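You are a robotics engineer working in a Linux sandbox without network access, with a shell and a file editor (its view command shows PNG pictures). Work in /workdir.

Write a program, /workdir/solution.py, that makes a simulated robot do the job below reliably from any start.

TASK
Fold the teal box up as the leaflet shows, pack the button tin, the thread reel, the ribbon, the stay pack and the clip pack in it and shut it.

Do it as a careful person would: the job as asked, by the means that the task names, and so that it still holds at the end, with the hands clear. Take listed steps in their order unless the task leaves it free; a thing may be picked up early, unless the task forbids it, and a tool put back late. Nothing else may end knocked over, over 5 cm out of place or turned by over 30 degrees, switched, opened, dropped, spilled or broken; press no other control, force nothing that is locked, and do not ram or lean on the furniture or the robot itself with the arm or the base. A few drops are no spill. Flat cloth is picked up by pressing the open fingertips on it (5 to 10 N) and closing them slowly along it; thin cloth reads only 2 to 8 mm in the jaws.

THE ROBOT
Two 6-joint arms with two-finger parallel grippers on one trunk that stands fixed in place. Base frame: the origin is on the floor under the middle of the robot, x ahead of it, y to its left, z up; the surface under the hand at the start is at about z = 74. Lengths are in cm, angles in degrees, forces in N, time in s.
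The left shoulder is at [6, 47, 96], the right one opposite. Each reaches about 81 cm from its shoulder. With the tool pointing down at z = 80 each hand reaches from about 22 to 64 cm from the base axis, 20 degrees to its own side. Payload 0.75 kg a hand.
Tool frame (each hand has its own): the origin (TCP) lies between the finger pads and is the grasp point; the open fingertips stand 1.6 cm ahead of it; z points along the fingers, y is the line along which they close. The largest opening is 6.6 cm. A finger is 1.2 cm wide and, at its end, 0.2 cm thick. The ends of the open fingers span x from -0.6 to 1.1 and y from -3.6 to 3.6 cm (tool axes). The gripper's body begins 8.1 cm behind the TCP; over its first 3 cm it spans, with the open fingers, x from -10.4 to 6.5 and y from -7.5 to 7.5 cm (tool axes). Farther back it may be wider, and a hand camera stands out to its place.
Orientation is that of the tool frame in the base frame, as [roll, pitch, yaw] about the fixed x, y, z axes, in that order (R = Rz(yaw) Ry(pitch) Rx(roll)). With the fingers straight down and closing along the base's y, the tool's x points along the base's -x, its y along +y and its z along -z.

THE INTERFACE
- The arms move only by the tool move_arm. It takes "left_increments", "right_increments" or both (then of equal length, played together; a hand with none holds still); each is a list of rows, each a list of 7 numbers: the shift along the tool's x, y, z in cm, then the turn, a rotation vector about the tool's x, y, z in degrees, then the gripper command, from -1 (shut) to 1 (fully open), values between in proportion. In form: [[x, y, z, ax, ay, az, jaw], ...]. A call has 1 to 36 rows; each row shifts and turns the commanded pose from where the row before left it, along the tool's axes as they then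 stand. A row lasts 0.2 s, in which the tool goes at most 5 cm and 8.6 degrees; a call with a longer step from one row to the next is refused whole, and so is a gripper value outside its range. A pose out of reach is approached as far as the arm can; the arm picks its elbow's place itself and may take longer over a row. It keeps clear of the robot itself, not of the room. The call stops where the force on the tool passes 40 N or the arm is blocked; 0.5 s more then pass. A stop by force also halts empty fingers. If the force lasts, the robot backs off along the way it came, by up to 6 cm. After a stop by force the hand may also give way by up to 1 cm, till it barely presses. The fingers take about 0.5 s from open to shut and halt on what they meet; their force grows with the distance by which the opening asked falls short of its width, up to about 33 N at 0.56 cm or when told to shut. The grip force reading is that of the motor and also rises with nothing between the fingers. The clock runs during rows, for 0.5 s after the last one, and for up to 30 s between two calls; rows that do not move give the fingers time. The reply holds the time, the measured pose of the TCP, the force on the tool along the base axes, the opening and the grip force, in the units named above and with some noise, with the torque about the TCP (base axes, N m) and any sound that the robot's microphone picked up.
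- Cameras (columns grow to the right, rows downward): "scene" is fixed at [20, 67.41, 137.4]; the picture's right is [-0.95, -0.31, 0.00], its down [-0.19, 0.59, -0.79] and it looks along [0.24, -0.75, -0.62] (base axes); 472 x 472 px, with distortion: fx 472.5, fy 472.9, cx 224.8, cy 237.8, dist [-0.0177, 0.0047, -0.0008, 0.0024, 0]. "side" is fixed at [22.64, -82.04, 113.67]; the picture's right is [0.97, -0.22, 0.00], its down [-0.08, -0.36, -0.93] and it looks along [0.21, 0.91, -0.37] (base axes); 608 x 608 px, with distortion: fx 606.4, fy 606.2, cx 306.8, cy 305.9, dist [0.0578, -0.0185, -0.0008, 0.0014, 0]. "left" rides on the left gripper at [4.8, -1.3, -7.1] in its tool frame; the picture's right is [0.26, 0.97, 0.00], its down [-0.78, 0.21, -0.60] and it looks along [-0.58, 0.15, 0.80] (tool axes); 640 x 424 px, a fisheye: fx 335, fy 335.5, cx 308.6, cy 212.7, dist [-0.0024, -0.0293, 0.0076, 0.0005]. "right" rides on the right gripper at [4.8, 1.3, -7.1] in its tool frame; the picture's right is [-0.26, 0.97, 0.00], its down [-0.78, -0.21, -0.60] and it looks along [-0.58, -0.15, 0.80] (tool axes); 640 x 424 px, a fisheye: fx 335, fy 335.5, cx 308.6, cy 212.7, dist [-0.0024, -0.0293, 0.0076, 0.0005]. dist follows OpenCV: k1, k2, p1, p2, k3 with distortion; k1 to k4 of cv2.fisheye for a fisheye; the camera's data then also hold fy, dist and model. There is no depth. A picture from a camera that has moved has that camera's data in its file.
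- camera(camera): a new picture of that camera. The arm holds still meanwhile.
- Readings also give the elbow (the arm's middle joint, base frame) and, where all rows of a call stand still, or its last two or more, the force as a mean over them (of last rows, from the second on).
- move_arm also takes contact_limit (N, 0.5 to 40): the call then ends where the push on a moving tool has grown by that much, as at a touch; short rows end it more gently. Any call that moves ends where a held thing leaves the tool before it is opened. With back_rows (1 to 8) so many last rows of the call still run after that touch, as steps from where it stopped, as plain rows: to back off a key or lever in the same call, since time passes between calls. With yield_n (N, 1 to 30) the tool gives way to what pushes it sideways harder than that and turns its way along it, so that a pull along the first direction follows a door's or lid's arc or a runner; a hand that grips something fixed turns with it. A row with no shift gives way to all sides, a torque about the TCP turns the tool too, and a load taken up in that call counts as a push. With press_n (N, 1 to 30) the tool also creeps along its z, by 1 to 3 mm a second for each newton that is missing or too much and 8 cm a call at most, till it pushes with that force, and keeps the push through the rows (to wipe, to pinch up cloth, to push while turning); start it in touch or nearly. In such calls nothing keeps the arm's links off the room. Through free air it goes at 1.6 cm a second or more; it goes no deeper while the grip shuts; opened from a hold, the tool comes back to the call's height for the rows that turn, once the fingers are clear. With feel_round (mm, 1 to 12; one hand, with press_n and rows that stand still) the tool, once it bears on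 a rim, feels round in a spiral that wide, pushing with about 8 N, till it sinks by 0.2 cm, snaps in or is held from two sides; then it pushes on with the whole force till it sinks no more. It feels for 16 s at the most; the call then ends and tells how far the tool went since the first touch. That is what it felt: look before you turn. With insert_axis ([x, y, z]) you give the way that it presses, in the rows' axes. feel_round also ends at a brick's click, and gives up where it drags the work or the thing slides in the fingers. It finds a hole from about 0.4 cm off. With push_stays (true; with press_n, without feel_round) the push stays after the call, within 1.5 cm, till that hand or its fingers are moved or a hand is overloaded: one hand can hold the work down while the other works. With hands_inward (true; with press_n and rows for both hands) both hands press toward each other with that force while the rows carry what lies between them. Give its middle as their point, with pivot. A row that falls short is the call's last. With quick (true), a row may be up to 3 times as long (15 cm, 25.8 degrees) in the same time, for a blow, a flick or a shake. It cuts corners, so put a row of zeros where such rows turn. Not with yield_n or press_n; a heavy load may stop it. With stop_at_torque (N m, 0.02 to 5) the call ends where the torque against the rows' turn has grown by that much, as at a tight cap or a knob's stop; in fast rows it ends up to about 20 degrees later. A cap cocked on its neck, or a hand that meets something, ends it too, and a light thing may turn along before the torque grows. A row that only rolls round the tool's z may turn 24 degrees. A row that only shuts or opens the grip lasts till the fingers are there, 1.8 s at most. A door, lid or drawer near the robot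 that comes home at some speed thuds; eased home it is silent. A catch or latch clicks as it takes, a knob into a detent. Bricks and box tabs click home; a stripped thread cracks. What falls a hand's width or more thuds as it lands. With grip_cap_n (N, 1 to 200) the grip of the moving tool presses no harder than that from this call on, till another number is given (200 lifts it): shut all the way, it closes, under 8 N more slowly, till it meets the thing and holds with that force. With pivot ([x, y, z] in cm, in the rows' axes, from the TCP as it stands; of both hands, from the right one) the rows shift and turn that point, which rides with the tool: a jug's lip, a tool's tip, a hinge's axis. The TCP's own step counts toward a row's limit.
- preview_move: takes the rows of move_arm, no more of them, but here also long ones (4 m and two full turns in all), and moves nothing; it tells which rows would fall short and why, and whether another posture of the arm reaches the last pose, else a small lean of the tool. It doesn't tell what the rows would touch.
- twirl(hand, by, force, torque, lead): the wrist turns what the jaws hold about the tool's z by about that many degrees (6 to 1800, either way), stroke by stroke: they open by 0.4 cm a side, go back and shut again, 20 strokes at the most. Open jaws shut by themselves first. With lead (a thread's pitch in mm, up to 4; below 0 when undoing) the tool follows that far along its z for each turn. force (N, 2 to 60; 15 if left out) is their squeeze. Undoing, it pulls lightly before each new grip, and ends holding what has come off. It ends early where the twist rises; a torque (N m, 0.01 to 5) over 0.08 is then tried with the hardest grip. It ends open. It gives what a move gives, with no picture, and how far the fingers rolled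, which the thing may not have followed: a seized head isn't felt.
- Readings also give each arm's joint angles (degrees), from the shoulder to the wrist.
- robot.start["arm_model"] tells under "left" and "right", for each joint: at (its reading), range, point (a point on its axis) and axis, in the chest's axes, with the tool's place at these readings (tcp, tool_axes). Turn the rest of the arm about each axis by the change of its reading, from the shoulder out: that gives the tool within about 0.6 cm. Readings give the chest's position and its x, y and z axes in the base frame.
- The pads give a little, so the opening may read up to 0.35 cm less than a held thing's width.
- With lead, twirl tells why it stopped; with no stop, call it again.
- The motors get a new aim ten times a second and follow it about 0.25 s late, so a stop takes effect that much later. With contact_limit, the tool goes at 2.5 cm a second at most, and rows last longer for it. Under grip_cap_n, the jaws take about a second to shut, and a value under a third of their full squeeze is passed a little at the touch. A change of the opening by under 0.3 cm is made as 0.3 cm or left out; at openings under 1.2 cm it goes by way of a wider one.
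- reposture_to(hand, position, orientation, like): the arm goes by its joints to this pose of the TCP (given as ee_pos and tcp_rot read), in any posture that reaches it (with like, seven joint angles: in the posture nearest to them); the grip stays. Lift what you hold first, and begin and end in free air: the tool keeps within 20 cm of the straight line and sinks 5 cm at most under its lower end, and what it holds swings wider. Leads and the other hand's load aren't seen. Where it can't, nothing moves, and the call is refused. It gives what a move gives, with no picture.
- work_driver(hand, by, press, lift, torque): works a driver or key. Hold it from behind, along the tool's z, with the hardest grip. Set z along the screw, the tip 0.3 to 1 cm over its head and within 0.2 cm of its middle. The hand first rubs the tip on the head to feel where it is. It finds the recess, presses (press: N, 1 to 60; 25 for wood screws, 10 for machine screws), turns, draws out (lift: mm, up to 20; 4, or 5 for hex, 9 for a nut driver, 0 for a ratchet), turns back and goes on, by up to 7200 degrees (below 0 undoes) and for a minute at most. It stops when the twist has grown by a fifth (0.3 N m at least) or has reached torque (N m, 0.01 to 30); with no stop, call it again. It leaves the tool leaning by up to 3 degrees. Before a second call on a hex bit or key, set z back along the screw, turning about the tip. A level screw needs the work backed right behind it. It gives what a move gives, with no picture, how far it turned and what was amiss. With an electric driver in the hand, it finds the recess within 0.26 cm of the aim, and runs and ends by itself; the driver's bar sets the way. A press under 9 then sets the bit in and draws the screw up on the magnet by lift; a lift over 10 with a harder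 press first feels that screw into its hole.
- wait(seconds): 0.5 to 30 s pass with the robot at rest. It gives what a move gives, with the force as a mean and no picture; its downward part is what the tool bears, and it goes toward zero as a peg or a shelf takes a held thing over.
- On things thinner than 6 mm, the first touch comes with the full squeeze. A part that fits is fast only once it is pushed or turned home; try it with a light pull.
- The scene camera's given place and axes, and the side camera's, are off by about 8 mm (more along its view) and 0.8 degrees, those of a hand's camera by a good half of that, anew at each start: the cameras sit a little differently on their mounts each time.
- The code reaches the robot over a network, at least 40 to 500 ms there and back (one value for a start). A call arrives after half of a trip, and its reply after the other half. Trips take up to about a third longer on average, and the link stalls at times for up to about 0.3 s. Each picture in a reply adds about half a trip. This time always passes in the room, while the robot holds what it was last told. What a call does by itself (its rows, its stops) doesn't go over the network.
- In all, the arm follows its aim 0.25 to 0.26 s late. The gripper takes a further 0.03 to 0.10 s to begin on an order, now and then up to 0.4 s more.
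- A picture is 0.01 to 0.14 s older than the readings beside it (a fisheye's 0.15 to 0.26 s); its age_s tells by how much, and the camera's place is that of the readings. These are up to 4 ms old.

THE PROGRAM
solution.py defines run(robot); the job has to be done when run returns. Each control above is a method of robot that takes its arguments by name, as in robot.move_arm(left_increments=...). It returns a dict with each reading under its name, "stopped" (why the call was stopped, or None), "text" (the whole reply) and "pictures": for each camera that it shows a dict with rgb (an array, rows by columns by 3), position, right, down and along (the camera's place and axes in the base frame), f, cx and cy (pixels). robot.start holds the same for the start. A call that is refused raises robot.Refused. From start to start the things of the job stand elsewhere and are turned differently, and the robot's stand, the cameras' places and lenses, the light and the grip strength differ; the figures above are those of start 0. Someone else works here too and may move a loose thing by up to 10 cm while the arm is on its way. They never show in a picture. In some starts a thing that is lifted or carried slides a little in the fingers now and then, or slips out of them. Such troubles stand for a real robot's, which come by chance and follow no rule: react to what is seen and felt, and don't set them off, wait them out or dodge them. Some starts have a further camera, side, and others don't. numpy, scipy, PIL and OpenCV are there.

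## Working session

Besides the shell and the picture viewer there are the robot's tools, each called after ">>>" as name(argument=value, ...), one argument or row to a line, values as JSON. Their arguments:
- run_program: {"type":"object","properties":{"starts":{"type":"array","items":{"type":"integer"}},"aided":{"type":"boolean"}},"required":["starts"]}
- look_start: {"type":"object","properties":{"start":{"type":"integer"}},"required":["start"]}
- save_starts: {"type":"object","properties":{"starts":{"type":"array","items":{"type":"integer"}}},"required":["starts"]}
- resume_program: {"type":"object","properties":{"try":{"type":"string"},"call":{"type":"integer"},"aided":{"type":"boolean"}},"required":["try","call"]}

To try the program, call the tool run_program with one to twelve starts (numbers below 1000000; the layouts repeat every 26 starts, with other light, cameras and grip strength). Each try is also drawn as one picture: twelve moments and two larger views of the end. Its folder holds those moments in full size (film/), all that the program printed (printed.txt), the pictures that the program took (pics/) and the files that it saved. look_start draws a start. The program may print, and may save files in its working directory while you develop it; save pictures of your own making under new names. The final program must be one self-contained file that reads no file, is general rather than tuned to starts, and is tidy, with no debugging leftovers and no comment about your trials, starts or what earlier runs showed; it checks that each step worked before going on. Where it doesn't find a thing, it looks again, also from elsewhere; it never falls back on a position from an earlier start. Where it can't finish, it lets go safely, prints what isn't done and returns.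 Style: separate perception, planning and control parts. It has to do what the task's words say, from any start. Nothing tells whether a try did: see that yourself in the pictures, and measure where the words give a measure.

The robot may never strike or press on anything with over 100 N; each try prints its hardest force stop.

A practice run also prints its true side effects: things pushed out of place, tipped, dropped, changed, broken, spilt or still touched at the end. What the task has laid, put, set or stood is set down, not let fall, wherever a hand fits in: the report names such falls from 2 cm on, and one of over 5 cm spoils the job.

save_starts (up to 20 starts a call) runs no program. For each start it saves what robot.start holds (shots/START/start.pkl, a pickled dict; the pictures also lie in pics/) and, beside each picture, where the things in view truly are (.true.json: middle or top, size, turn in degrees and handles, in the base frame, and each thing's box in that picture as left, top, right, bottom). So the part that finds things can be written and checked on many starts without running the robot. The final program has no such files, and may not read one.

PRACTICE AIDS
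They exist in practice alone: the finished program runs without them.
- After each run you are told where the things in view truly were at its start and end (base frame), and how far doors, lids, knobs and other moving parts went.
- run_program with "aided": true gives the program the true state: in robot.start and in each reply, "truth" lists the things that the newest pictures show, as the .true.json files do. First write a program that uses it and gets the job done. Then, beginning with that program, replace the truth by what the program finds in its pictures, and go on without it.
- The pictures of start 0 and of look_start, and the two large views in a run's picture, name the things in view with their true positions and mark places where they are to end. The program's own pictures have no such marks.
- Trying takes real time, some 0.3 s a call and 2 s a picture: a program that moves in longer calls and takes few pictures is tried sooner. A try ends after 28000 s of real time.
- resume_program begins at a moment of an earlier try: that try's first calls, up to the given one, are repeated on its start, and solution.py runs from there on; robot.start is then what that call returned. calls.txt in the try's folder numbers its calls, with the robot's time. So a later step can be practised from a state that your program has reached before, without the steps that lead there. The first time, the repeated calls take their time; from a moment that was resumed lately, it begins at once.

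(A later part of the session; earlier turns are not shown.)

```bash
cd /workdir && cat src/p4_plan.py src/p5_ctl.py
```

```text
# ---------------------------------------------------------------- planning

class Step(NamedTuple):
    """One row of a move: the true tool pose, the opening, and the force to exert at a point of the tool."""
    T: np.ndarray
    opening: float = None
    force: tuple = (0, 0, 0)
    contact: tuple = (TIP_EDGE[1], 0, TIP)


class Fold(NamedTuple):
    """Where an edge panel is pinched, the angle that it has to keep, and how far it is bent for that."""
    point: tuple
    inward: tuple
    turn: int
    length: float
    rest: float
    top: float


FOLDS = {"left side": Fold((-9.65, 4), (1, 0), 1, 4.51, 82, 147),
         "right side": Fold((9.65, 5), (-1, 0), -1, 4.51, 82, 147),
         "inner wall": Fold((0, -12.5), (0, 1), 1, 4.55, 10, 48),
         "flap": Fold((0, 26.5), (0, -1), -1, 3.47, 48, 108),
         "left wing": Fold((-9.2, 20), (1, 0), 1, 3.65, 88, 160),
         "right wing": Fold((9.2, 20), (-1, 0), -1, 3.65, 88, 160)}

# Places for the box at which the hands reach its sides, its front and its lid.
SIDE_PLACE, FRONT_PLACE, LID_PLACE = planar(42, 17, TABLE, 0), planar(36.8, 2.4, TABLE, -20), planar(39.5, 2.5, TABLE, 0)


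def tool(azimuth, tilt, roll=0):
    """A tool tilted from straight down toward the azimuth; with no roll its camera is underneath."""
    return rot([0, 0, azimuth]) @ rot([0, 180 - tilt, 0]) @ rot([0, 0, roll])


def tip_at(R, point, edge=1, y=0):
    """The tool pose that has a point of a fingertip's edge at the given point."""
    return pose(R, np.asarray(point, float) - R @ [TIP_EDGE[edge], y, TIP])


def raised(T, by):
    return shifted(T, by * UP)


def drawn_back(T, by):
    return shifted(T, -by * T[:3, 2])


def line(poses, step=1.5, turn=6.0, **fields):
    """Steps along straight lines from the first pose through the others."""
    steps = []
    for A, B in zip(poses, poses[1:]):
        shift, vector = B[:3, 3] - A[:3, 3], rotvec(A[:3, :3].T @ B[:3, :3])
        count = int(max(np.linalg.norm(shift) / step, np.linalg.norm(vector) / turn) - 1e-3) + 1
        steps += [Step(pose(A[:3, :3] @ rot(vector * k), A[:3, 3] + shift * k), **fields)
                  for k in np.arange(1, count + 1) / count]
    return steps


def swing(kin, A, B, opening=None):
    """Steps from one pose to another by an even turn of the joints, with no dip on the way."""
    start, end = kin.inverse(A), kin.inverse(B)
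    for count in range(1, 200):
        shares = np.arange(count + 1) / count
        poses = [kin.forward(start + (end - start) * k) for k in shares]
        poses = [raised(T, max(0, np.interp(k, (0, 1), (A[2, 3], B[2, 3])) - T[2, 3])) for T, k in zip(poses, shares)]
        if len(line(poses, 3.5, 7.5)) == count:
            break
    return [Step(T, opening) for T in poses[1:]]


def pressing(box, point, azimuth, tilt):
    """The pose at which the shut fingertips rest on a point of the box."""
    return box.T @ tip_at(tool(azimuth, tilt), point, 2)


def sliding(box, place, point, R, force=5):
    """Steps that press on a point of the box and take it along to where it lies at the new place."""
    turn = bearing((place @ inv(box.T))[:2, 0])
    shift = place[:3, 3] - box.T[:3, 3]
    shares = np.linspace(0, 1, int((np.linalg.norm(shift) + 0.35 * abs(turn)) / 0.8) + 3)
    tips = np.array([apply(box.T @ planar(0, 0, 0, turn * k), point) + shift * k for k in shares])
    return [Step(tip_at(R, tip, 2), force=force * (0.5 * move / (np.linalg.norm(move) + 0.02) - UP))
            for tip, move in zip(tips[[0, *range(len(tips))]], np.diff(tips, axis=0, prepend=tips[[0, 0]]))]


class Section:
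    """A crease on the table seen end-on: u runs across it and z up, and the jaws close in that plane."""

    def __init__(self, box, point, inward, turn=1):
        u = np.array([*inward, 0.0])
        self.T, self.turn = box.T @ pose(np.column_stack([u, np.cross(UP, u), UP]), (*point, 0)), turn

    def grip(self, u, z, tilt, width=OPEN, finger=1):
        """The pose with the inner (1) or outer (-1) fingertip at (u, z), pointing outward by the tilt."""
        R = rot([0, tilt, 0]) @ [[0, self.turn, 0], [self.turn, 0, 0], [0, 0, -1]]
        return self.T @ tip_at(R, (u, 0, z), y=finger * self.turn * width / 2)

    def vector(self, u, z):
        return self.T[:3, :3] @ [u, 0, z]


class Pinch(Section):
    """Folds an edge panel with one hand: the inner fingertip pins the card while the outer one lifts the panel."""
    LEAN, PIN = -2.4, 20

    def __init__(self, box, fold, angle, farthest=3.2):
        super().__init__(box, fold.point, fold.inward, fold.turn)
        self.length, self.angle = fold.length, angle
        self.pin = min(farthest, OPEN - 0.55 - fold.length * cos(angle))

    def face(self, angle, r):
        """From the pinning fingertip to the panel's outer face, r from the crease."""
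        return np.stack([-r * cos(angle) - CARD * sin(angle) - self.pin, r * sin(angle) - CARD * (1 + cos(angle))], -1)

    def touch(self, tilt, angle):
        """The opening at which the outer finger meets the panel, and how far up that finger its edge lies."""
        points = self.face(angle, np.linspace(0, self.length, 91)) - [0, 0.2 * sin(tilt)]
        up = points @ heading(90 - tilt)
        return (points @ heading(180 - tilt) - 0.092 * up)[up >= min(0, up.max())].max(), up[-1]

    def step(self, tilt, width, opening=None, inward=0, share=1):
        return Step(self.grip(self.pin, 2 * CARD + 0.2 * sin(max(tilt, 0)), tilt, width),
                    width if opening is None else opening, self.vector(inward, -self.PIN * share),
                    (TIP_EDGE[1], self.turn * width / 2, TIP))

    def brace(self, angle):
        """The inward push that keeps the pin from sliding under the hard squeeze that a flat panel needs."""
        return 5 * np.clip(1.5 - angle / 30, 0, 1) * (self.angle < 25)

    def squeeze(self):
        return np.interp(self.angle, (3, 25), (15, 8))

    def above(self, z):
        return self.grip(self.pin, z, self.LEAN)

    def pinning(self):
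        return [Step(self.above(0.6))] + [self.step(self.LEAN, OPEN, share=k) for k in (0, 0.5, 1)]

    def closing(self):
        width = self.touch(self.LEAN, self.angle)[0]
        widths = np.linspace(OPEN, width - 0.15, 3 + int(OPEN - width))[1:]
        return [self.step(self.LEAN, w, width - 1, self.brace(self.angle) * (w < width)) for w in widths]

    def course(self, top, most_tilt):
        """Tilt, opening and angle along a stroke: the edge rides on the pad, then slides up it."""
        seat, course = self.touch(self.LEAN, self.angle)[1], [(self.LEAN - 1.2, OPEN, self.angle)]
        for angle in np.linspace(self.angle, top, int((top - self.angle) / 4) + 2)[1:]:
            edge = self.face(angle, self.length)
            tilt = bearing(edge * [-1, 1]) - np.degrees(np.arcsin(np.clip(seat / np.linalg.norm(edge), -1, 1)))
            tilt = max(tilt, course[-1][0] + 1.2)
            if tilt > most_tilt and angle - most_tilt < 58:
                break
            tilt = min(tilt, most_tilt)
            course.append((tilt, self.touch(tilt, angle)[0], angle))
        return course[1:]

    def rising(self, top, width):
        """One stroke toward the angle top, from the opening at which the fingers met the panel."""
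        course = self.course(top, 33)
        if not course or course[-1][2] < top:
            course = self.course(top, 43)
        misfit = np.clip(width - self.touch(self.LEAN, self.angle)[0], -0.6, 0.2) * np.linspace(1, 0, len(course))
        steps = [self.step(t, w + d, max(1.3, w + d - 1), self.brace(a)) for (t, w, a), d in zip(course, misfit)]
        return steps + steps[-1:] * (10 if course[-1][2] > 120 else 2) + self.releasing(*course[-1][:2])

    def bending(self, top):
        """The outer fingertip presses the standing panel over to the angle top and keeps it there a while."""
        course = []
        for angle in np.arange(top, 69, -5)[::-1]:
            tip = self.face(angle, 0.68 * self.length * np.interp(angle, (70, 110), (0.2, 1))) - [0, 0.1]
            course.append((bearing(tip * [-1, 1]), np.linalg.norm(tip)))
        course = [*np.linspace((self.LEAN, OPEN), course[0], 6)[1:-1], *course, *course[-1:] * 10, *course[:-9:-2]]
        return [self.step(*c) for c in course] + self.releasing(*course[-1])

    def releasing(self, tilt, width):
        steps = [self.step(tilt, w) for w in np.linspace(width + 0.3, OPEN, int((OPEN - width) / 0.7) + 2)]
        steps += [self.step(tilt, OPEN, share=0)]
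        return steps + line([steps[-1].T, raised(steps[-1].T, 0.5), raised(steps[-1].T, 6)])


class Twist:
    """Bends an ear about its upright crease, held by its faces from above."""

    def __init__(self, box, name, kin, top):
        self.box, self.angle = box, box.angles[name]
        self.corner = np.sign(PANELS[name][1])
        self.lean = 3.3 * cos(box.angles[PANELS[name][0]])

        def merit(option):
            ease = kin.ease([self.grip(angle, turn=option[1]) for angle in np.linspace(0, option[0], 7)])
            return option[0] + 5 * min(ease, 0) + 0.01 * ease

        self.top, self.turn = max(((t, turn) for t in range(top - 15, top + 1, 3) for turn in (1, -1)), key=merit)

    def grip(self, angle, z=2.5, out=0.1, turn=None):
        along = np.array([-sin(angle), cos(angle), 0]) * [*self.corner, 0]
        x = along * (turn or self.turn)
        point = np.array([*self.corner * [9.65 + out, 7.32], z]) + 4.2 * along
        return self.box.T @ tip_at(np.column_stack([x, np.cross(x, UP), -UP]), point)

    def above(self, z):
        return self.grip(self.angle, z, self.lean)

    def closing(self):
        return line([self.above(2.5), self.grip(self.angle)], 0.15, opening=0) + [Step(self.grip(self.angle))] * 2

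    def bending(self):
        rest = 0.586 * self.top - 7.5
        angles = [*np.arange(self.top, self.angle, -7.5)[::-1], *[self.top] * 10, *np.arange(self.top, rest, -7.5)]
        return ([Step(self.grip(a)) for a in angles] + [Step(self.grip(rest, z), 3) for z in (2.6, 2.7, 2.8)]
                + line([self.grip(rest, 2.8), self.grip(rest, 8)], 2))


class Front(Section):
    """Raises the front wall, rolls the inner wall over it and seats its tabs."""

    def __init__(self, box):
        super().__init__(box, (0, -7.66), (0, 1))
        self.wall, self.bend = box.angles["front wall"], box.angles["wall top"] + box.angles["inner wall"]

    @staticmethod
    def inner_point(wall, bend, off):
        """Outside the inner wall by off, 3 cm from its crease."""
        lengths, angles = [4.51, 0.66, 3.0, off], wall + np.array([0, 0.38 * bend, bend, bend - 90])
        return heading(180 - angles) @ lengths + [0, CARD]

    def before_raising(self, z):
        return self.grip(-10.8, z, -34, finger=-1)

    def raising(self):
        """The outer finger slides under the inner wall and swings the front wall up by it."""
        steps = [Step(self.grip(u, 0.33, -34, finger=-1), OPEN) for u in (-10.4, -10, -9.6, -9.2, -8.7)]
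        for angle in (*range(5, 101, 5), *[100] * 6, *range(90, 44, -10)):
            r, width = np.interp(angle, (0, 25, 60), (8.7, 7.7, 7.4)), np.interp(angle, (15, 50), (OPEN, 3))
            steps.append(Step(self.grip(*r * heading(180 - angle) + [0, CARD], -34, width, -1), width))
        return steps + line([steps[-1].T, self.grip(-10, 9, -34, 3, -1)])

    def before_rolling(self, back):
        return self.grip(*self.inner_point(self.wall, self.bend, 1.5) + [-back / 2, back], -25)

    def rolling(self):
        """The inner finger pushes the inner wall over the top and down."""
        keys = np.array([[self.wall, self.bend, -25, 0], [86, max(28, self.bend), -18, 3.5],
                         [90, max(60, self.bend), -10, 7], [90, 95, 0, 7], [88, 135, 0, 7]])
        steps = []
        for k in (*np.arange(0.125, 1, 0.125), *np.arange(1, 3.1, 0.25), *np.linspace(3, 3.7, 5)[1:]):
            wall, bend, tilt, push = (np.interp(k, range(len(keys)), key) for key in keys.T)
            force = push * self.vector(*heading(90 - wall - bend) * [bend < 95, 1])
            steps.append(Step(self.grip(*self.inner_point(wall, bend, 0.2), tilt), OPEN, force, (0, OPEN / 2, TIP)))
        return steps

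    def sinking(self):
        return [Step(self.grip(3, z, 0, w), w, -5 * UP, (0, w / 2, TIP))
                for z, w in zip(np.linspace(3.3, 0.7, 7), (5.6, 4.6, 3.6, 3.3, 3.3, 3.3, 3.3))]

    def clamping(self):
        return ([Step(self.grip(w - 0.15, 0.7, 0, w), w) for w in (3.0, 2.7, 2.4, 2.0, 1.6)]
                + [Step(self.grip(w - 0.15, 0.7, 0, w), 0) for w in (1.3, 1.0, 1.0, 1.0)])

    def astride(self, z, tilt=0):
        return self.grip(0.33, z, tilt, 0)

    def seating(self):
        """Rocking the hard grip draws the inner wall down along the front wall, its tabs into the slots."""
        return ([Step(self.astride(1.6, tilt), opening) for tilt, opening in
                 [(-2, 1.7), (-5, 1.7), *[(-5, 0)] * 3, *[(t, 0) for t in range(-3, 10, 2)], (9, 0), (9, 0),
                  *[(3, 2.2)] * 3]] + line([self.astride(1.6, 3), self.astride(8)]))


class Back(Section):
    """Raises the back wall and the lid, and brings the lid down."""

    def __init__(self, box):
        super().__init__(box, (0, 7.66), (0, 1))
        self.wall, self.lid, self.flap = (box.angles[name] for name in ("back wall", "lid", "flap"))

    def flap_point(self, wall, lid, flap, along):
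        return heading(np.cumsum([wall, lid, flap])) @ [4.49, 14.35, along] + [0, CARD]

    def on_flap(self, angle, along=1.2):
        """The grip on the flap while back wall and lid share the angle."""
        return self.grip(*self.flap_point(0.56 * angle, 0.44 * angle, self.flap, along),
                         max(90 - self.flap - angle, -30), 0)

    def lifting(self, top):
        rest = 0.586 * top - 13
        angles = [*np.arange(top, self.wall + self.lid, -5)[::-1], *[top] * 5, *np.arange(top, rest, -7)]
        return ([Step(self.on_flap(a)) for a in angles] + [Step(self.on_flap(rest, b), 4) for b in (1.3, 1.45, 1.6)]
                + line([self.on_flap(rest, 1.6), self.on_flap(rest, 8)]))

    def straddle(self, tilt, back=0.0, z=2.6):
        """One finger behind the back wall, the other on the lid."""
        return self.grip(CARD + back, z, tilt)

    def lookout(self):
        u, z = self.flap_point(self.wall, self.lid, self.flap, 0)
        return self.grip(u + 6, z + 11, 25)

    def behind(self):
        """Where the straddling hand is clear of the lid's end."""
        return self.straddle(68, self.flap_point(self.wall, self.lid, self.flap, 0)[0] + 7)


# ---------------------------------------------------------------- control

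class Arm:
    """One arm, moved in terms of true tool poses; its commands lead the soft joints by what they lag."""
    STIFFNESS = np.array([43, 265, 227, 40, 70, 30.0])      # N m per radian
    WEIGHT = np.array([1, 8.8, 4.4, 0.8, 0.8, 1])           # N m at full stretch
    # For each joint: a constant lag, sag under weight, friction, and friction that grows with load.
    LAG = np.array([[0, 0, 0.1, 0], [-0.2, 1.35, 0.12, 0.7], [0, 0.42, 0.2, 0.2],
                    [0, 0, 0.15, 0.2], [0, 0.2, 0.22, 0.1], [0, 0, 0.22, 0]])
    SPREAD = np.array([[0.08, 0, 0.06, 0], [0.25, 0.25, 0.15, 0.2], [0.2, 0.2, 0.12, 0.12],
                       [0.1, 0.2, 0.1, 0.1], [0.1, 0.15, 0.1, 0.1], [0.1, 0, 0.1, 0]])

    def __init__(self, rig, hand):
        self.rig, self.hand, self.kin = rig, hand, Kinematics(hand)
        self.offsets = np.zeros(6)      # true joint angles less their readings
        self.mount = None               # the camera's pose in the tool frame
        self.lag, self.doubt = self.LAG.copy(), np.array([np.diag(s ** 2) for s in self.SPREAD])
        self.load = None
        self.rebase()

    def rebase(self):
        """Take the present pose as the commanded one."""
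        self.command, self.goal, self.opening = self.read_pose(), self.joints(), self.width() * (not self.load)
        self.lead, self.bias = np.zeros(6), np.zeros(6)

    def reading(self, key):
        return self.rig.reply[f"{self.hand}_{key}"]

    def width(self):
        return self.reading("width")

    def read_pose(self):
        return pose(Rotation.from_euler("xyz", self.reading("tcp_rot"), degrees=True).as_matrix(),
                    self.reading("ee_pos"))

    def joints(self):
        """The true joint angles; the finer reading of the tool's pose makes up for their rounding."""
        q, read = np.delete(self.reading("joint angles"), 2), self.read_pose()
        T, axes, points = self.kin.chain(q)
        J = np.c_[np.radians(np.cross(axes, T[:3, 3] - points)) / 0.02, axes / 0.05].T
        miss = np.r_[(read[:3, 3] - T[:3, 3]) / 0.02, rotvec(read[:3, :3] @ T[:3, :3].T) / 0.05]
        return q + np.linalg.solve(J.T @ J + np.eye(6) / 0.04 ** 2, J.T @ miss) + self.offsets

    def pose(self):
        return self.kin.forward(self.joints())

    def aim(self):
        return self.kin.forward(self.goal)

    def causes(self, q, torque=0):
        """The size of each cause of lag, for each joint."""
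        T, axes, points = self.kin.chain(q)
        middles = np.array([(points[1] + points[2]) / 2, (points[2] + points[3]) / 2, points[3] + 8 * T[:3, 2]])
        masses = np.array([[0, 0, 0], [0.8, 0.9, 1], [0, 0.9, 1], [0, 0, 1], [0, 0, 1], [0, 0, 0]])
        weight = dot(dot(np.cross(middles - points[:, None], -UP), axes[:, None]), masses) / [1, 90, 45, 6, 6, 1]
        return np.c_[np.ones(6), weight, -self.lead, -self.lead * np.abs(weight - torque / self.WEIGHT)]

    def rows(self, steps):
        rows = []
        for step, q in [(step, self.kin.inverse(step.T)) for step in steps]:
            self.lead, self.goal = np.clip(self.lead + (q - self.goal) / 0.15, -1, 1), q
            T, axes, points = self.kin.chain(q)
            torque = np.cross(axes, apply(T, step.contact) - points) @ step.force / 100
            causes = self.causes(q, torque) * np.repeat([1, 0.6 if torque.any() else 1], 2)
            lag = dot(self.lag, causes) + self.bias - np.degrees(torque / self.STIFFNESS)
            change = inv(self.command) @ self.kin.forward(q - self.offsets - lag)
            row = np.r_[change[:3, 3], rotvec(change[:3, :3])]
            row /= max(1, np.linalg.norm(row[:3]) / 4.9, np.linalg.norm(row[3:]) / 8.5)
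            self.command = self.command @ pose(rot(row[3:]), row[:3])
            self.opening = self.opening if step.opening is None else step.opening
            rows.append([*row.tolist(), float(min(2 * self.opening / OPEN - 1, 1)) if self.opening > 1.2 else -1.0])
        return rows

    def learn(self):
        """At rest in free air, correct the lag model by what is missing to the goal."""
        causes, miss = self.causes(self.goal), np.clip(self.joints() - self.goal, -1, 1)
        for j in np.flatnonzero(np.abs(self.lead) > 0.99):
            spread = self.doubt[j] @ causes[j]
            gain = spread / (causes[j] @ spread + 0.12 ** 2)
            self.lag[j] += gain * miss[j]
            self.doubt[j] += 0.03 * np.diag(self.SPREAD[j] ** 2) - np.outer(gain, spread)

    def play(self, steps, **options):
        self.rig.play({self: steps}, **options)

    def move(self, *poses, step=1.5, turn=6.0, **fields):
        self.play(line([self.aim(), *poses], step, turn, **fields))

    def come(self, *poses, step=1.2, opening=None):
        """A straight move that ends in free air."""
        self.move(*poses, step=step, opening=opening)
        self.learn()

    def fly(self, T, opening=None):
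        self.rig.fly({self: T}, opening)

    def press(self, T, force):
        """Set the shut fingertips down at the pose and bear on it."""
        self.come(raised(T, 0.7), opening=0)
        self.play(line([self.aim(), T], 0.4) + [Step(T, force=-k * force * UP) for k in (0.5, 1)])

    def lifting(self, by):
        """Steps that take off the force and raise the hand from where it is."""
        T = self.pose()
        return [Step(T), Step(raised(T, 0.5))] + line([raised(T, 0.5), raised(T, by)])

    def push_to(self, T):
        """Reach a pose against a load, adding what the joints fall short."""
        self.move(T, step=0.3, turn=3)
        self.bias += 0.8 * np.clip(self.joints() - self.goal, -2, 2)
        self.play([Step(T)] * 2)

    def sync(self):
        """In free air, make the commanded pose known again."""
        self.rig.call("reposture_to", hand=self.hand, position=list(self.reading("ee_pos")),
                      orientation=list(self.reading("tcp_rot")), like=list(self.reading("joint angles")))
        self.lead *= 0

    def view(self):
        view = View(self.rig.call("camera", camera=self.hand)["pictures"][self.hand])
        if self.mount is None:
            mount, share = fit_mount(view, inv(self.read_pose()) @ view.T, self.width())
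            if share < 0.5:
                raise Setback("the fingers don't show clearly in their camera")
            self.mount = mount
        view.T = self.pose() @ self.mount
        view.mask_fingers(self.pose(), self.width())
        return view


class Rig:
    """Both arms and the cameras."""

    def __init__(self, robot):
        self.robot, self.reply, self.clicks = robot, dict(robot.start), 0
        self.arms = [Arm(self, hand) for hand in HANDS]
        self.fixed = [name for name in robot.start["pictures"] if name not in HANDS]

    def call(self, control, **arguments):
        try:
            reply = getattr(self.robot, control)(**arguments)
        except self.robot.Refused as why:
            raise Setback(f"a move was refused ({why})")
        self.reply.update(reply)
        self.clicks += sum(row.count("click") for row in reply["text"].splitlines() if row.startswith("heard"))
        return reply

    def play(self, steps, **options):
        """Run the steps of one or both arms; the shorter list waits at its end."""
        count = max(map(len, steps.values()))
        rows = {arm.hand: arm.rows(own + own[-1:] * (count - len(own))) for arm, own in steps.items()}
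        for i in range(0, count, 36):
            reply = self.call("move_arm", **{hand + "_increments": own[i:i + 36] for hand, own in rows.items()},
                              **options)
            if reply["stopped"] or "out of reach" in reply["text"]:
                raise Setback(reply["stopped"] or "an arm fell short of its aim")

    def fly(self, targets, opening=None):
        paths = {arm: swing(arm.kin, arm.aim(), T, opening) for arm, T in targets.items()}
        self.play({arm: steps + steps[-1:] for arm, steps in paths.items()})
        for arm in targets:
            arm.learn()

    def back_off(self):
        """Let go of the box and bring both hands up into free air, trusting no earlier command."""
        for arm in self.arms[::-1]:
            T = arm.pose()
            if T[2, 3] < TABLE + 13:
                jaw = -1.0 if arm.load else float(min(2 * (arm.width() + 1.5) / OPEN - 1, 1))
                shifts = [(0, 0, 0)] * 2 + [(0, 0, -1.0)] * 4 + [1.5 * T[2, :3]] * int((TABLE + 13 - T[2, 3]) / 1.5)
                self.call("move_arm", **{arm.hand + "_increments": [[*map(float, s), 0, 0, 0, jaw] for s in shifts]})
        self.sync()

    def sync(self):
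        for arm in self.arms:
            arm.rebase()
            arm.sync()

    def fixed_views(self):
        return [View(self.call("camera", camera=name)["pictures"][name]) for name in self.fixed]
```

```bash
cd /workdir && cat src/p6_job.py
```

```text
# ---------------------------------------------------------------- the job

def any_angle(name, low, high):
    return [{name: angle} for angle in np.arange(low, high + 1, 4.0)]


def any_front(most_wall, most_bend):
    return [{"front wall": wall, "wall top": min(0.4 * bend, 85), "inner wall": 0.6 * bend}
            for wall, bend in grid(np.arange(0, most_wall + 1, 4.0), np.arange(0, most_bend + 1, 9.0))]


def any_lid(walls, lids):
    return [{"back wall": wall, "lid": lid}
            for wall, lid in grid(np.arange(walls[0], walls[1] + 1, 6.0), np.arange(lids[0], lids[1] + 1, 2.5))]


def astray(box, place):
    """How far the box is from the place, in multiples of what doesn't matter."""
    gap = inv(place) @ box.T
    return max(np.linalg.norm(gap[:2, 3]) / 1.5, abs(bearing(gap[:2, 0])) / 4)


class Job:
    """The steps of the job; each looks first, does what is still missing and looks again."""

    def __init__(self, robot):
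        self.rig = Rig(robot)
        self.left, self.right = self.rig.arms
        self.rest = {self.left: pose(tool(-50, 25), (28, 30, 96)), self.right: pose(tool(50, 25), (30, -20, 96))}
        self.box = None
        self.doubts = []        # sets of angles that the creases touched since the last look may have
        self.place = None       # where the present step needs the box
        self.holder = None

    def steps(self):
        return ([("find the flat box", None, self.survey)]
                + [(f"fold up the {side} side", SIDE_PLACE, self.fold_panel, side + " side") for side in SIDES]
                + [(f"fold in the {side} {end} ear", place, self.fold_ear, f"{side} {end} ear")
                   for end, place in (("back", SIDE_PLACE), ("front", FRONT_PLACE)) for side in ("right", "left")]
                + [("raise the front wall", FRONT_PLACE, self.raise_front),
                   ("roll in the inner wall and lock it", None, self.roll_front)]
                + [(f"fold in the lid's {name}", LID_PLACE, self.fold_panel, name)
                   for name in ("flap", "right wing", "left wing")]
                + [("raise the back wall", LID_PLACE, self.raise_back),
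                   ("shut the lid", None, self.shut)])

    def attempt(self, place, step, *arguments):
        for attempt in range(5):
            try:
                if attempt:
                    self.regroup()
                self.place = None
                if place is not None and (attempt or astray(self.box, place) > 1.6):
                    self.bring(place)
                self.place = place
                return step(*arguments)
            except Setback as why:
                print(f"Setback: {why}")
        raise Unfinished("five attempts came to nothing")

    # Seeing the box

    def survey(self):
        """Find the flat box, and from it how each arm's readings are off."""
        self.rig.sync()
        box = Box(planar(44, 2, TABLE, 0))
        search_widely(self.rig.fixed_views() + [arm.view() for arm in self.rig.arms], box, 18, 48)
        sightings = []
        for arm in self.rig.arms:
            s = HANDS[arm.hand]
            for azimuth, tilt, roll, x, y, z in ((50, 25, 0, -9, 5, 16), (25, 30, -60, -10, 2, 13),
                                                 (85, 35, 60, -2, 7, 12)):
                arm.fly(pose(tool(-s * azimuth, tilt, -s * roll), box.T[:3, 3] + (x, s * y, z)), OPEN)
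                sightings.append((arm, arm.joints() - arm.offsets, arm.view()))
            arm.fly(self.rest[arm])
        box, offsets, counts = calibrate(sightings, box)
        if min(counts) < 40:
            raise Setback("the pictures of the flat box don't agree")
        self.box = box
        for arm in self.rig.arms:
            arm.goal, arm.offsets = arm.goal + offsets[arm.hand] - arm.offsets, offsets[arm.hand]

    def update(self, views, box):
        for reach in (2, 5):
            seen, found, missed = track(views, box, self.doubts, reach)
            if found > max(50, 2.2 * missed):
                self.box, self.doubts = seen, []
                return
        raise Setback("the box doesn't look as expected")

    def look(self, *arms):
        self.update([arm.view() for arm in arms], self.box)
        if self.place is not None and astray(self.box, self.place) > 3:
            raise Setback("the box has left its place")

    def look_from(self, arm, lookout):
        """Look from the pose that the lookout gives for the box, and again if the box was elsewhere."""
        for _ in range(3):
            T = lookout(self.box)
            arm.fly(T, OPEN)
            self.look(arm)
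            if np.linalg.norm(lookout(self.box)[:3, 3] - T[:3, 3]) < 3:
                return
        raise Setback("the box keeps moving")

    def regroup(self):
        """Let go, stand back and search the table for the box."""
        self.holder = None
        self.rig.back_off()
        self.rig.fly(self.rest, OPEN)
        if self.box:
            views, box = [arm.view() for arm in self.rig.arms], Box(self.box.T, self.box.angles)
            try:
                self.update(views, box)
            except Setback:
                search_widely(views + self.rig.fixed_views(), box, 13.5, 38.4)
                self.update(views, box)

    def expect(self, angles, choices):
        self.box.angles.update(angles)
        self.doubts = self.doubts + [choices]

    # Moving and holding the box

    def bring(self, place):
        """Slide the box to the place under the fingertips of both hands."""
        self.let_go()
        holds = {self.left: ((0, 20, 2 * CARD), tool(-75, 25)),
                 self.right: ((0, -10 if self.box.angles["front wall"] < 60 else -1, 2 * CARD), tool(60, 30))}

        def above(z):
            return {arm: tip_at(R, apply(self.box.T, point) + z * UP, 2) for arm, (point, R) in holds.items()}

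        for slides in range(4):
            self.rig.fly(above(12), OPEN)
            self.look(*holds)
            if astray(self.box, place) < 1 + 0.3 * slides:
                return
            self.rig.play({arm: line([arm.aim(), above(9)[arm], T], 1.5, opening=0) for arm, T in above(0.8).items()})
            for arm in holds:
                arm.learn()
            self.rig.play({arm: [Step(above(0.4)[arm])] + sliding(self.box, place, *holds[arm]) for arm in holds})
            self.box = Box(place, self.box.angles)
            self.rig.play({arm: arm.lifting(7) for arm in holds})
        raise Setback("the box doesn't follow the hands")

    def hold(self, arm, point, azimuth, tilt, force):
        """Keep the box from sliding by pressing on a point of it."""
        if self.holder is not arm:
            self.let_go()
            T = pressing(self.box, point, azimuth, tilt)
            arm.fly(raised(T, 7), 0)
            arm.press(T, force)
            self.holder = arm

    def let_go(self):
        if self.holder:
            self.holder.play(self.holder.lifting(8))
            self.holder = None

    def stand_by(self, arm):
        if self.holder is arm:
            self.let_go()
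        if np.linalg.norm(arm.aim() - self.rest[arm]) > 1:
            arm.fly(self.rest[arm])

    # Folding

    def fold_panel(self, name):
        """Bend an edge panel stroke by stroke till it keeps the wanted angle."""
        arm, other = (self.right, self.left) if name == "inner wall" else (self.left, self.right)
        fold = FOLDS[name]
        top = fold.top
        self.stand_by(other)
        for _ in range(12):
            self.look_from(arm, lambda box: Section(box, *fold[:3]).grip(2, 10, 0))
            angle = self.box.angles[name]
            if angle >= fold.rest:
                return
            standing = angle > 0.43 * fold.top
            pinch = Pinch(self.box, fold, angle, 4.5 if standing else 3.2)
            self.expect({}, any_angle(name, 0, 104))
            arm.come(pinch.above(6), pinch.above(0.9), step=1.5)
            if standing:
                arm.play(pinch.pinning() + pinch.bending(top), grip_cap_n=200)
                top = min(top + 5, fold.top + 15)
            else:
                arm.play(pinch.pinning())
                arm.play(pinch.closing(), grip_cap_n=pinch.squeeze())
                arm.play(pinch.rising(min(top, 146), arm.width()))
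        raise Setback(f"the {name} doesn't stay up")

    def fold_ear(self, name):
        """Twist an ear well past square, so that it keeps a right angle."""
        if "back" in name:
            arm = self.left
            self.hold(self.right, (0, -15, 2 * CARD), 55, 40, 14)
        else:
            arm = self.right
            self.hold(self.left, (0, 17, 2 * CARD), -50, 30, 14)
        for top in (157, 163, 168, None):
            self.look_from(arm, lambda box: Twist(box, name, arm.kin, 160).above(11))
            if self.box.angles[name] >= 79:
                return
            if top:
                twist = Twist(self.box, name, arm.kin, top)
                self.expect({name: 84}, any_angle(name, -12, 104))
                arm.come(twist.above(7), twist.above(2.5), opening=4)
                arm.play(twist.closing(), grip_cap_n=200)
                arm.play(twist.bending())
        raise Setback(f"the {name} doesn't stay in")

    def see_front(self):
        self.look_from(self.right, lambda box: Front(box).grip(-3, 15, -10))
        return Front(self.box)

    def raise_front(self):
        for _ in range(4):
            if self.box.angles["front wall"] < 10 and Front(self.box).bend < 9:
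                self.fold_panel("inner wall")
            self.stand_by(self.left)
            front = self.see_front()
            if front.wall >= 25:
                return
            self.right.fly(front.before_raising(6))
            self.hold(self.left, (0, 0.5, 2 * CARD), -90, 42, 20)
            self.right.come(front.before_raising(0.8))
            self.expect({"front wall": 45}, any_front(72, 72))
            self.right.play(front.raising())
            self.place = None
        raise Setback("the front wall doesn't stay up")

    def roll_front(self):
        arm = self.right
        if self.box.angles["front wall"] < 25:
            self.raise_front()
        self.hold(self.left, (0, 15, 2 * CARD), -70, 30, 20)
        front = self.see_front()
        self.expect({}, any_front(92, 180))
        if front.bend < 125:
            arm.fly(front.before_rolling(4))
            arm.come(front.before_rolling(0))
            arm.play(front.rolling(), grip_cap_n=200)
            if apply(arm.pose(), (0, OPEN / 2, TIP))[2] > TABLE + 4.9:
                raise Setback("the inner wall doesn't go over")
            arm.play(front.sinking() + front.clamping())
        else:
            arm.come(front.astride(8), front.astride(1.6), opening=5)
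            arm.play([Step(front.astride(1.6), 0)] * 4, grip_cap_n=200)
        if not 0.5 < arm.width() < 1.4:
            raise Setback("the inner wall doesn't lie against the front wall")
        clicks = self.rig.clicks
        arm.play(front.seating())
        top = self.box.T @ tip_at(tool(90, 10), (0, -7.15, 4.9))
        arm.fly(raised(top, 3), 0)
        arm.press(top, 12)
        for force in (17, 22):
            if self.rig.clicks < clicks + 2:
                arm.play([Step(top, force=-force * UP)] * 2)
        arm.play(arm.lifting(6))
        if self.rig.clicks == clicks:
            raise Setback("the tabs didn't click")
        self.doubts = []
        self.box.angles.update({"front wall": 89.5, "wall top": 83, "inner wall": 96.5})
        for side in SIDES:
            self.box.angles.update({side + " side": 88.5, side + " front ear": 89.5})
        self.see_front()

    def hold_front(self):
        self.let_go()
        self.look_from(self.right, lambda box: Front(box).grip(2, 13, -25))
        self.hold(self.right, (0, -7.35, 4.78), 95, 55, 16)

    def stand_back_wall(self):
        """Push from behind till the back wall stands square and the lid upright."""
        back = Back(self.box)
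        self.left.fly(raised(back.behind(), 12), OPEN)
        self.left.come(back.behind(), step=2)
        self.left.move(back.straddle(68, 2))
        self.left.move(back.straddle(68), step=0.7)
        return back

    def raise_back(self):
        arm = self.left
        self.stand_by(arm)
        self.hold_front()
        for _ in range(4):
            self.look_from(arm, lambda box: Back(box).lookout())
            back = Back(self.box)
            if back.wall >= 35:
                return self.let_go()
            if back.wall + back.lid < 27:
                self.expect({"back wall": 22, "lid": 15}, any_lid((0, 42), (0, 35)))
                arm.fly(back.on_flap(back.wall + back.lid, 7), 3.5)
                arm.come(back.on_flap(back.wall + back.lid))
                arm.play([Step(arm.aim(), 0)] * 3, grip_cap_n=200)
                arm.play(back.lifting(82))
            else:
                self.expect({"back wall": 50, "lid": 15}, any_lid((18, 72), (0, 35)))
                self.stand_back_wall()
                arm.play([Step(arm.aim())] * 12 + line([arm.aim(), back.straddle(68, 16)]))
        raise Setback("the back wall doesn't stay up")

    def shut(self):
        left, right = self.left, self.right
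        self.hold_front()
        self.look_from(left, lambda box: Back(box).lookout())
        self.expect({"back wall": 50, "lid": 39}, any_lid((30, 90), (10, 95)))
        back = self.stand_back_wall()
        left.push_to(back.straddle(38, 0.5))
        left.bias[0] = 0
        left.play([Step(left.aim())] * 2)
        T = right.pose()
        right.play([Step(T)] + [Step(raised(T, 0.6))] * 3 + line([raised(T, 0.6), shifted(T, back.vector(-3.5, 0.8))]))
        self.holder = None
        left.push_to(back.straddle(34, 0.4, 2.4))

        def finger(y, z, tilt=55, edge=0):
            return self.box.T @ tip_at(tool(95, tilt), (0, y, z), edge)

        right.come(finger(-10.5, 7), finger(-9.5, 7))
        right.move(finger(-7.2, 6.8), finger(-5.1, 6.6), step=0.3)
        self.rig.play({left: line([left.aim(), back.straddle(30, 0.3, 1.9)], 0.15),
                       right: line([right.aim(), finger(-5.1, 5.8)], 0.25)})
        right.move(finger(-8.5, 6.5), finger(-10, 9), step=0.7)
        right.come(finger(-9, 11, 35, 2), finger(-5.3, 9.5, 35, 2), finger(-5.3, 7.5, 35, 2))
        right.move(finger(-5.3, 5, 35, 2), step=0.3)
        left.bias *= 0
        left.move(shifted(left.pose(), back.vector(3, 4)))
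        right.move(finger(-5.3, 12, 35, 2), step=0.7)
        self.stand_by(left)
        self.box.angles.update({"back wall": 88, "lid": 92, "flap": 88})
        self.see_front()
        if self.box.angles["back wall"] + self.box.angles["lid"] < 174:
            raise Setback("the lid doesn't stay shut")


def run(robot):
    job = Job(robot)
    steps = job.steps()
    for done, (_, *step) in enumerate(steps):
        try:
            job.attempt(*step)
        except Unfinished as why:
            print(f"Not done ({why}):", "; ".join(what for what, *_ in steps[done:]))
            break
    job.rig.back_off()
    job.rig.fly(job.rest)
```

```bash
cd /workdir && cat src/hook.py mkd.sh dv.py show.py sub.py t_plan.py; ls runs | tail -8; ls runs/058_start7
```

```text
# ======== dev hook
import pickle, time, traceback
np.set_printoptions(precision=2, suppress=True, linewidth=200)
TN = {'left wing': 'left lid wing', 'right wing': 'right lid wing', 'flap': 'lid flap'}
AB = {n: (''.join(w[0] for w in n.split()).upper() if n != 'flap' else 'FL') for n in NAMES}
LOG, STATES, DEV = [], {}, {'calls': 0, 't0': time.time()}


def _truth(rig):
    t = rig.reply.get('truth') or []
    return {x['name']: x for x in (t['things'] if isinstance(t, dict) else t)}


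def _tstate(rig, only=None):
    d = _truth(rig)
    b = d.get('teal box')
    s = '%s %s %s ' % (*b['centre'][:2], b['yaw']) if b else '- '
    return s + ' '.join('%s%.0f' % (AB[n], d['teal box ' + TN.get(n, n)]['now']) for n in NAMES[1:]
                        if 'teal box ' + TN.get(n, n) in d and (only is None or n in only))


_call = Rig.call
def call(self, control, **kw):
    r = _call(self, control, **kw)
    DEV['calls'] += 1
    LOG.append(('call', DEV['calls'], control, {k: v for k, v in r.items() if k not in ('pictures', 'truth', 'text')}, _tstate(self),
                {a.hand: (a.goal.copy(), a.joints()) for a in getattr(self, 'arms', [])}))
    for l in r['text'].split('\n'):
        if l.startswith('heard'):
            print('   ', DEV['calls'], l)
    return r
Rig.call = call

_view = Arm.view
def view(self):
    v = _view(self)
    p = self.rig.reply['pictures'][self.hand]
    v.id = len(LOG)
    LOG.append(('view', self.hand, {**p, 'rgb': cv2.imencode('.png', p['rgb'])[1]}, v.T, self.pose(), self.width(), self.rig.reply.get('truth'), self.joints() - self.offsets))
    return v
Arm.view = view

_track = track
def track(views, box, doubts, reach=2.0):
    out = _track(views, box, doubts, reach)
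    b, found, missed = out
    LOG.append(('track', [v.id for v in views], box.T.copy(), dict(box.angles), doubts, reach, b.T.copy(), dict(b.angles)))
    rig = DEV['job'].rig
    only = [n for c in doubts for n in c[0]]
    d = _truth(rig).get('teal box')
    err = '' if d is None else ' err %.2f %.2f %.1f' % (*(b.T[:2, 3] - d['centre'][:2]), bearing(b.T[:2, 0]) - d['yaw'])
    print('  c%d t%.0f #%d %d/%d @%.1f %.1f %.0f' % (DEV['calls'], rig.reply['t'], len(LOG) - 1, found, missed, *b.T[:2, 3], bearing(b.T[:2, 0])) + err,
          ' '.join('%s%.0f' % (AB[n], b.angles[n]) for n in only), '|' if only else '', ' '.join(_tstate(rig, only).split()[3:]) if d else '')
    return out

_calibrate = calibrate
def calibrate(sightings, box):
    out = _calibrate(sightings, box)
    print('  cal', out[0].T[:2, 3], '%.1f' % bearing(out[0].T[:2, 0]), out[1]['left'], out[1]['right'], [int(c) for c in out[2]])
    return out


def _state(job):
    return {'box': (job.box.T, job.box.angles) if job.box else None, 'doubts': job.doubts, 'holder': job.holder and job.holder.hand, 'calls': DEV['calls'], 'clicks': job.rig.clicks,
            'job': {k: v for k, v in vars(job).items() if k in ('packed', 'trims', 'board')},
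            'arms': [{k: v for k, v in vars(a).items() if k not in ('rig', 'kin')} for a in job.rig.arms]}


def run(robot):
    job = DEV['job'] = Job(robot)
    steps = job.steps()
    first = 0
    if RESUME:
        first = RESUME[1]
        st = pickle.load(open('/workdir/runs/%s/states.pkl' % RESUME[0], 'rb'))[first] if not isinstance(RESUME[0], bytes) else pickle.loads(RESUME[0])
        job.box, job.doubts, job.rig.clicks, DEV['calls'] = Box(*st['box']), st['doubts'], st['clicks'], st['calls']
        vars(job).update(st['job'])
        job.holder = {'left': job.left, 'right': job.right}.get(st['holder'])
        for a, d in zip(job.rig.arms, st['arms']):
            vars(a).update(d)
    try:
        for i in range(first, min(len(steps), STOP)):
            STATES[i] = pickle.loads(pickle.dumps(_state(job)))
            print('== %d %s c%d t%.0f' % (i, steps[i][0], DEV['calls'], job.rig.reply['t']))
            job.attempt(*steps[i][1:])
        STATES[i + 1] = pickle.loads(pickle.dumps(_state(job)))
        print('== end c%d t%.0f' % (DEV['calls'], job.rig.reply['t']))
        EXTRA(job)
        if STOP >= len(steps):
            job.rig.back_off()
            job.rig.fly(job.rest)
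    except Exception:
        print(traceback.format_exc()[-700:])
    finally:
        print('real %.0f s' % (time.time() - DEV['t0']))
        pickle.dump(LOG, open('log.pkl', 'wb'))
        pickle.dump(STATES, open('states.pkl', 'wb'))


def EXTRA(job):
    pass
#!/bin/bash
# ./mkd.sh STOP [run step] : dev build; prints the call to resume from
cd /workdir
cat src/p[0-9]*.py src/hook.py > solution.py
echo "STOP = ${1:-99}" >> solution.py
if [ -n "$2" ]; then
python3 - "$2" "$3" >> solution.py <<'P'
import sys,pickle,glob
d=glob.glob('runs/%s_*'%sys.argv[1])[0]
st=pickle.load(open(d+'/states.pkl','rb'))[int(sys.argv[2])]
print('RESUME = (%r, %d)'%(pickle.dumps(st),int(sys.argv[2])))
print('resume',d[5:],'call',st['calls'],file=sys.stderr)
P
else echo "RESUME = None" >> solution.py; fi
[ -n "$X" ] && cat $X >> solution.py
python3 -m py_compile solution.py
import pickle, json, sys, time, glob
for f in 'p0_head p1_model p2_see'.split(): exec(open('/workdir/src/%s.py'%f).read())
np.set_printoptions(precision=2, suppress=True, linewidth=200)
TN={'left wing':'left lid wing','right wing':'right lid wing','flap':'lid flap'}
def tbox(t, old=None):
    t=t['things'] if isinstance(t,dict) else t
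    d={x['name']:x for x in t}
    b=Box(old.T if old else np.eye(4), old.angles if old else None)
    if 'teal box' in d: b.T=planar(*d['teal box']['centre'][:2],74,d['teal box']['yaw'])
    for n in NAMES[1:]:
        k='teal box '+TN.get(n,n)
        if k in d: b.angles[n]=d[k]['now']
    return b
def draw(v, box, name=None, z=1):
    im=(255*(v.rgb/255)**0.7*(0.6+0.4*v.clear[...,None])).astype(np.uint8)[...,::-1].copy()
    im=cv2.resize(im,None,fx=z,fy=z)
    o=Outline(v,box); off=o.offsets(3)
    for p,f in zip(o.px,off):
        cv2.circle(im,tuple(int(round((c+.5)*z-.5)) for c in p),1,(0,255,255) if abs(f)<2 else (0,0,255),-1)
    if name: cv2.imwrite(name,im)
    return im
def sheet(ims,name,cols=2):
    h=max(i.shape[0] for i in ims); w=max(i.shape[1] for i in ims)
    S=np.zeros((h*((len(ims)+cols-1)//cols),w*cols,3),np.uint8)
    for k,i in enumerate(ims): S[k//cols*h:k//cols*h+i.shape[0],k%cols*w:k%cols*w+i.shape[1]]=i
    cv2.imwrite(name,S)
def tcp(r,h): return pose(Rotation.from_euler('xyz', r[h+'_tcp_rot'], degrees=True).as_matrix(), r[h+'_ee_pos'])
def brief(b): return '%.2f %.2f %.1f '%(*b.T[:2,3],bearing(b.T[:2,0]))+' '.join('%s%.1f'%(''.join(w[0] for w in n.split()).upper() if n!='flap' else 'FL',a) for n,a in b.angles.items() if abs(a)>.3)
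def getlog(run): return pickle.load(open(glob.glob('/workdir/runs/%s*/log.pkl'%run)[0],'rb'))
def getview(L,i):
    e=L[i]; p=dict(e[2]); p['rgb']=cv2.imdecode(p['rgb'],1); v=View(p); v.T=e[3]; v.mask_fingers(e[4],e[5]); v.e=e; return v
def gettrack(L,i):
    e=L[i]; return [getview(L,j) for j in e[1]], Box(e[2],e[3]), e[4], e[5], Box(e[6],e[7])
#!/usr/bin/env python3
exec(open('/workdir/dv.py').read())
ims=[];cache={}
for a in sys.argv[1:]:
    run,i=a.split(':'); L=cache.setdefault(run,None) or getlog(run); cache[run]=L
    if L[int(i)][0]=='view':
        ims.append((255*(getview(L,int(i)).rgb/255)**0.7).astype(np.uint8)[...,::-1]); continue
    vs,b0,d,r,b=gettrack(L,int(i)); ims+=[draw(v,b) for v in vs]
sheet(ims,'/workdir/v/t.png',2)
def sub(f,a,b,n=1):
    f={'see':'p2_see','items':'p3_items','plan':'p4_plan','ctl':'p5_ctl','job':'p6_job','model':'p1_model','head':'p0_head'}.get(f,f); f='/workdir/src/%s.py'%f
    s=open(f).read(); assert a in s,(f,a); assert n==0 or s.count(a)==1,('many',a); open(f,'w').write(s.replace(a,b))
def between(f,a,b,new):
    f={'see':'p2_see','items':'p3_items','plan':'p4_plan','ctl':'p5_ctl','job':'p6_job','model':'p1_model','head':'p0_head'}.get(f,f); f='/workdir/src/%s.py'%f
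    s=open(f).read(); i=s.index(a); j=s.index(b,i) if b else len(s); open(f,'w').write(s[:i]+new+s[j:])
exec(open('solution.py').read())
KL,KR=Kinematics('left'),Kinematics('right')
def e(tag,kin,steps):
    P=[s.T if isinstance(s,Step) else s for s in steps]
    big=max([0]+[max(np.linalg.norm(B[:3,3]-A[:3,3])/4.9,np.linalg.norm(rotvec(A[:3,:3].T@B[:3,:3]))/8.5) for A,B in zip(P,P[1:])])
    try: q=np.array([kin.inverse(T) for T in P]); ex='q4 %.0f..%.0f q3 %.0f..%.0f q5 %.0f..%.0f'%(q[:,4].min(),q[:,4].max(),q[:,3].min(),q[:,3].max(),q[:,5].min(),q[:,5].max())
    except Setback: ex='OUT'
    print('%-22s n%d ease %.0f span %.1f step %.2f %s'%(tag,len(P),kin.ease(P),max(np.linalg.norm(kin.span(T)) for T in P),big,ex))
for name,place,kin in (('left side',SIDE_PLACE,KL),('right side',SIDE_PLACE,KL),('inner wall',FRONT_PLACE,KR),('flap',LID_PLACE,KL),('left wing',LID_PLACE,KL),('right wing',LID_PLACE,KL)):
    f=FOLDS[name]; b=Box(place)
    for r in (0,38):
        p=Pinch(b,f,r); top=min(f.top,146)
        if r>f.rest: continue
        e('%s %d'%(name,r),kin,[p.above(.9)]+p.pinning()+p.closing()+p.rising(top,p.touch(-2.4,r)[0]))
        print('     ',np.array(p.course(top,33)[-1]),np.array(p.course(top,43)[-1]))
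    if f.top>100:
        p=Pinch(b,f,75 if f.top>140 else 48,4.5); e(name+' bend',kin,p.pinning()+p.bending(f.top))
for n,place,kin in (('right back ear',SIDE_PLACE,KL),('left back ear',SIDE_PLACE,KL),('right front ear',FRONT_PLACE,KR),('left front ear',FRONT_PLACE,KR)):
    b=Box(place); b.angles.update({'left side':85,'right side':85}); t=Twist(b,n,kin,160)
    e(n,kin,t.closing()+t.bending()); e('  look',kin,[t.above(11)]); t.angle=84; e('  look',kin,[t.above(11)])
b=Box(FRONT_PLACE); f=Front(b); e('raise',KR,[f.before_raising(.8)]+f.raising()); e('look',KR,[f.grip(-3,15,-10)])
b.angles.update({'front wall':45,'wall top':5,'inner wall':15}); f=Front(b); e('roll',KR,[f.before_rolling(0)]+f.rolling()+f.sinking()+f.clamping()+f.seating())
b=Box(LID_PLACE); b.angles['flap']=57; k=Back(b); e('lift',KL,[k.on_flap(0)]+k.lifting(82)); e('look',KL,[k.lookout()]); e('lookR',KR,[Front(b).grip(2,13,-25)])
for w,l in ((22,15),(50,15),(50,39)):
    b.angles.update({'back wall':w,'lid':l}); k=Back(b); e('look',KL,[k.lookout()]); e('behind',KL,line([raised(k.behind(),12),k.behind(),k.straddle(68),k.straddle(30,.3,1.9)]))
e('hold',KR,[pressing(b,(0,-7.35,4.78),95,55)])
053_start1
054_start1
055_start1
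056_start1
057_start1
058_start0
058_start22
058_start7
calls.txt
film
film.png
log.pkl
pics
printed.txt
solution.py
states.pkl
```

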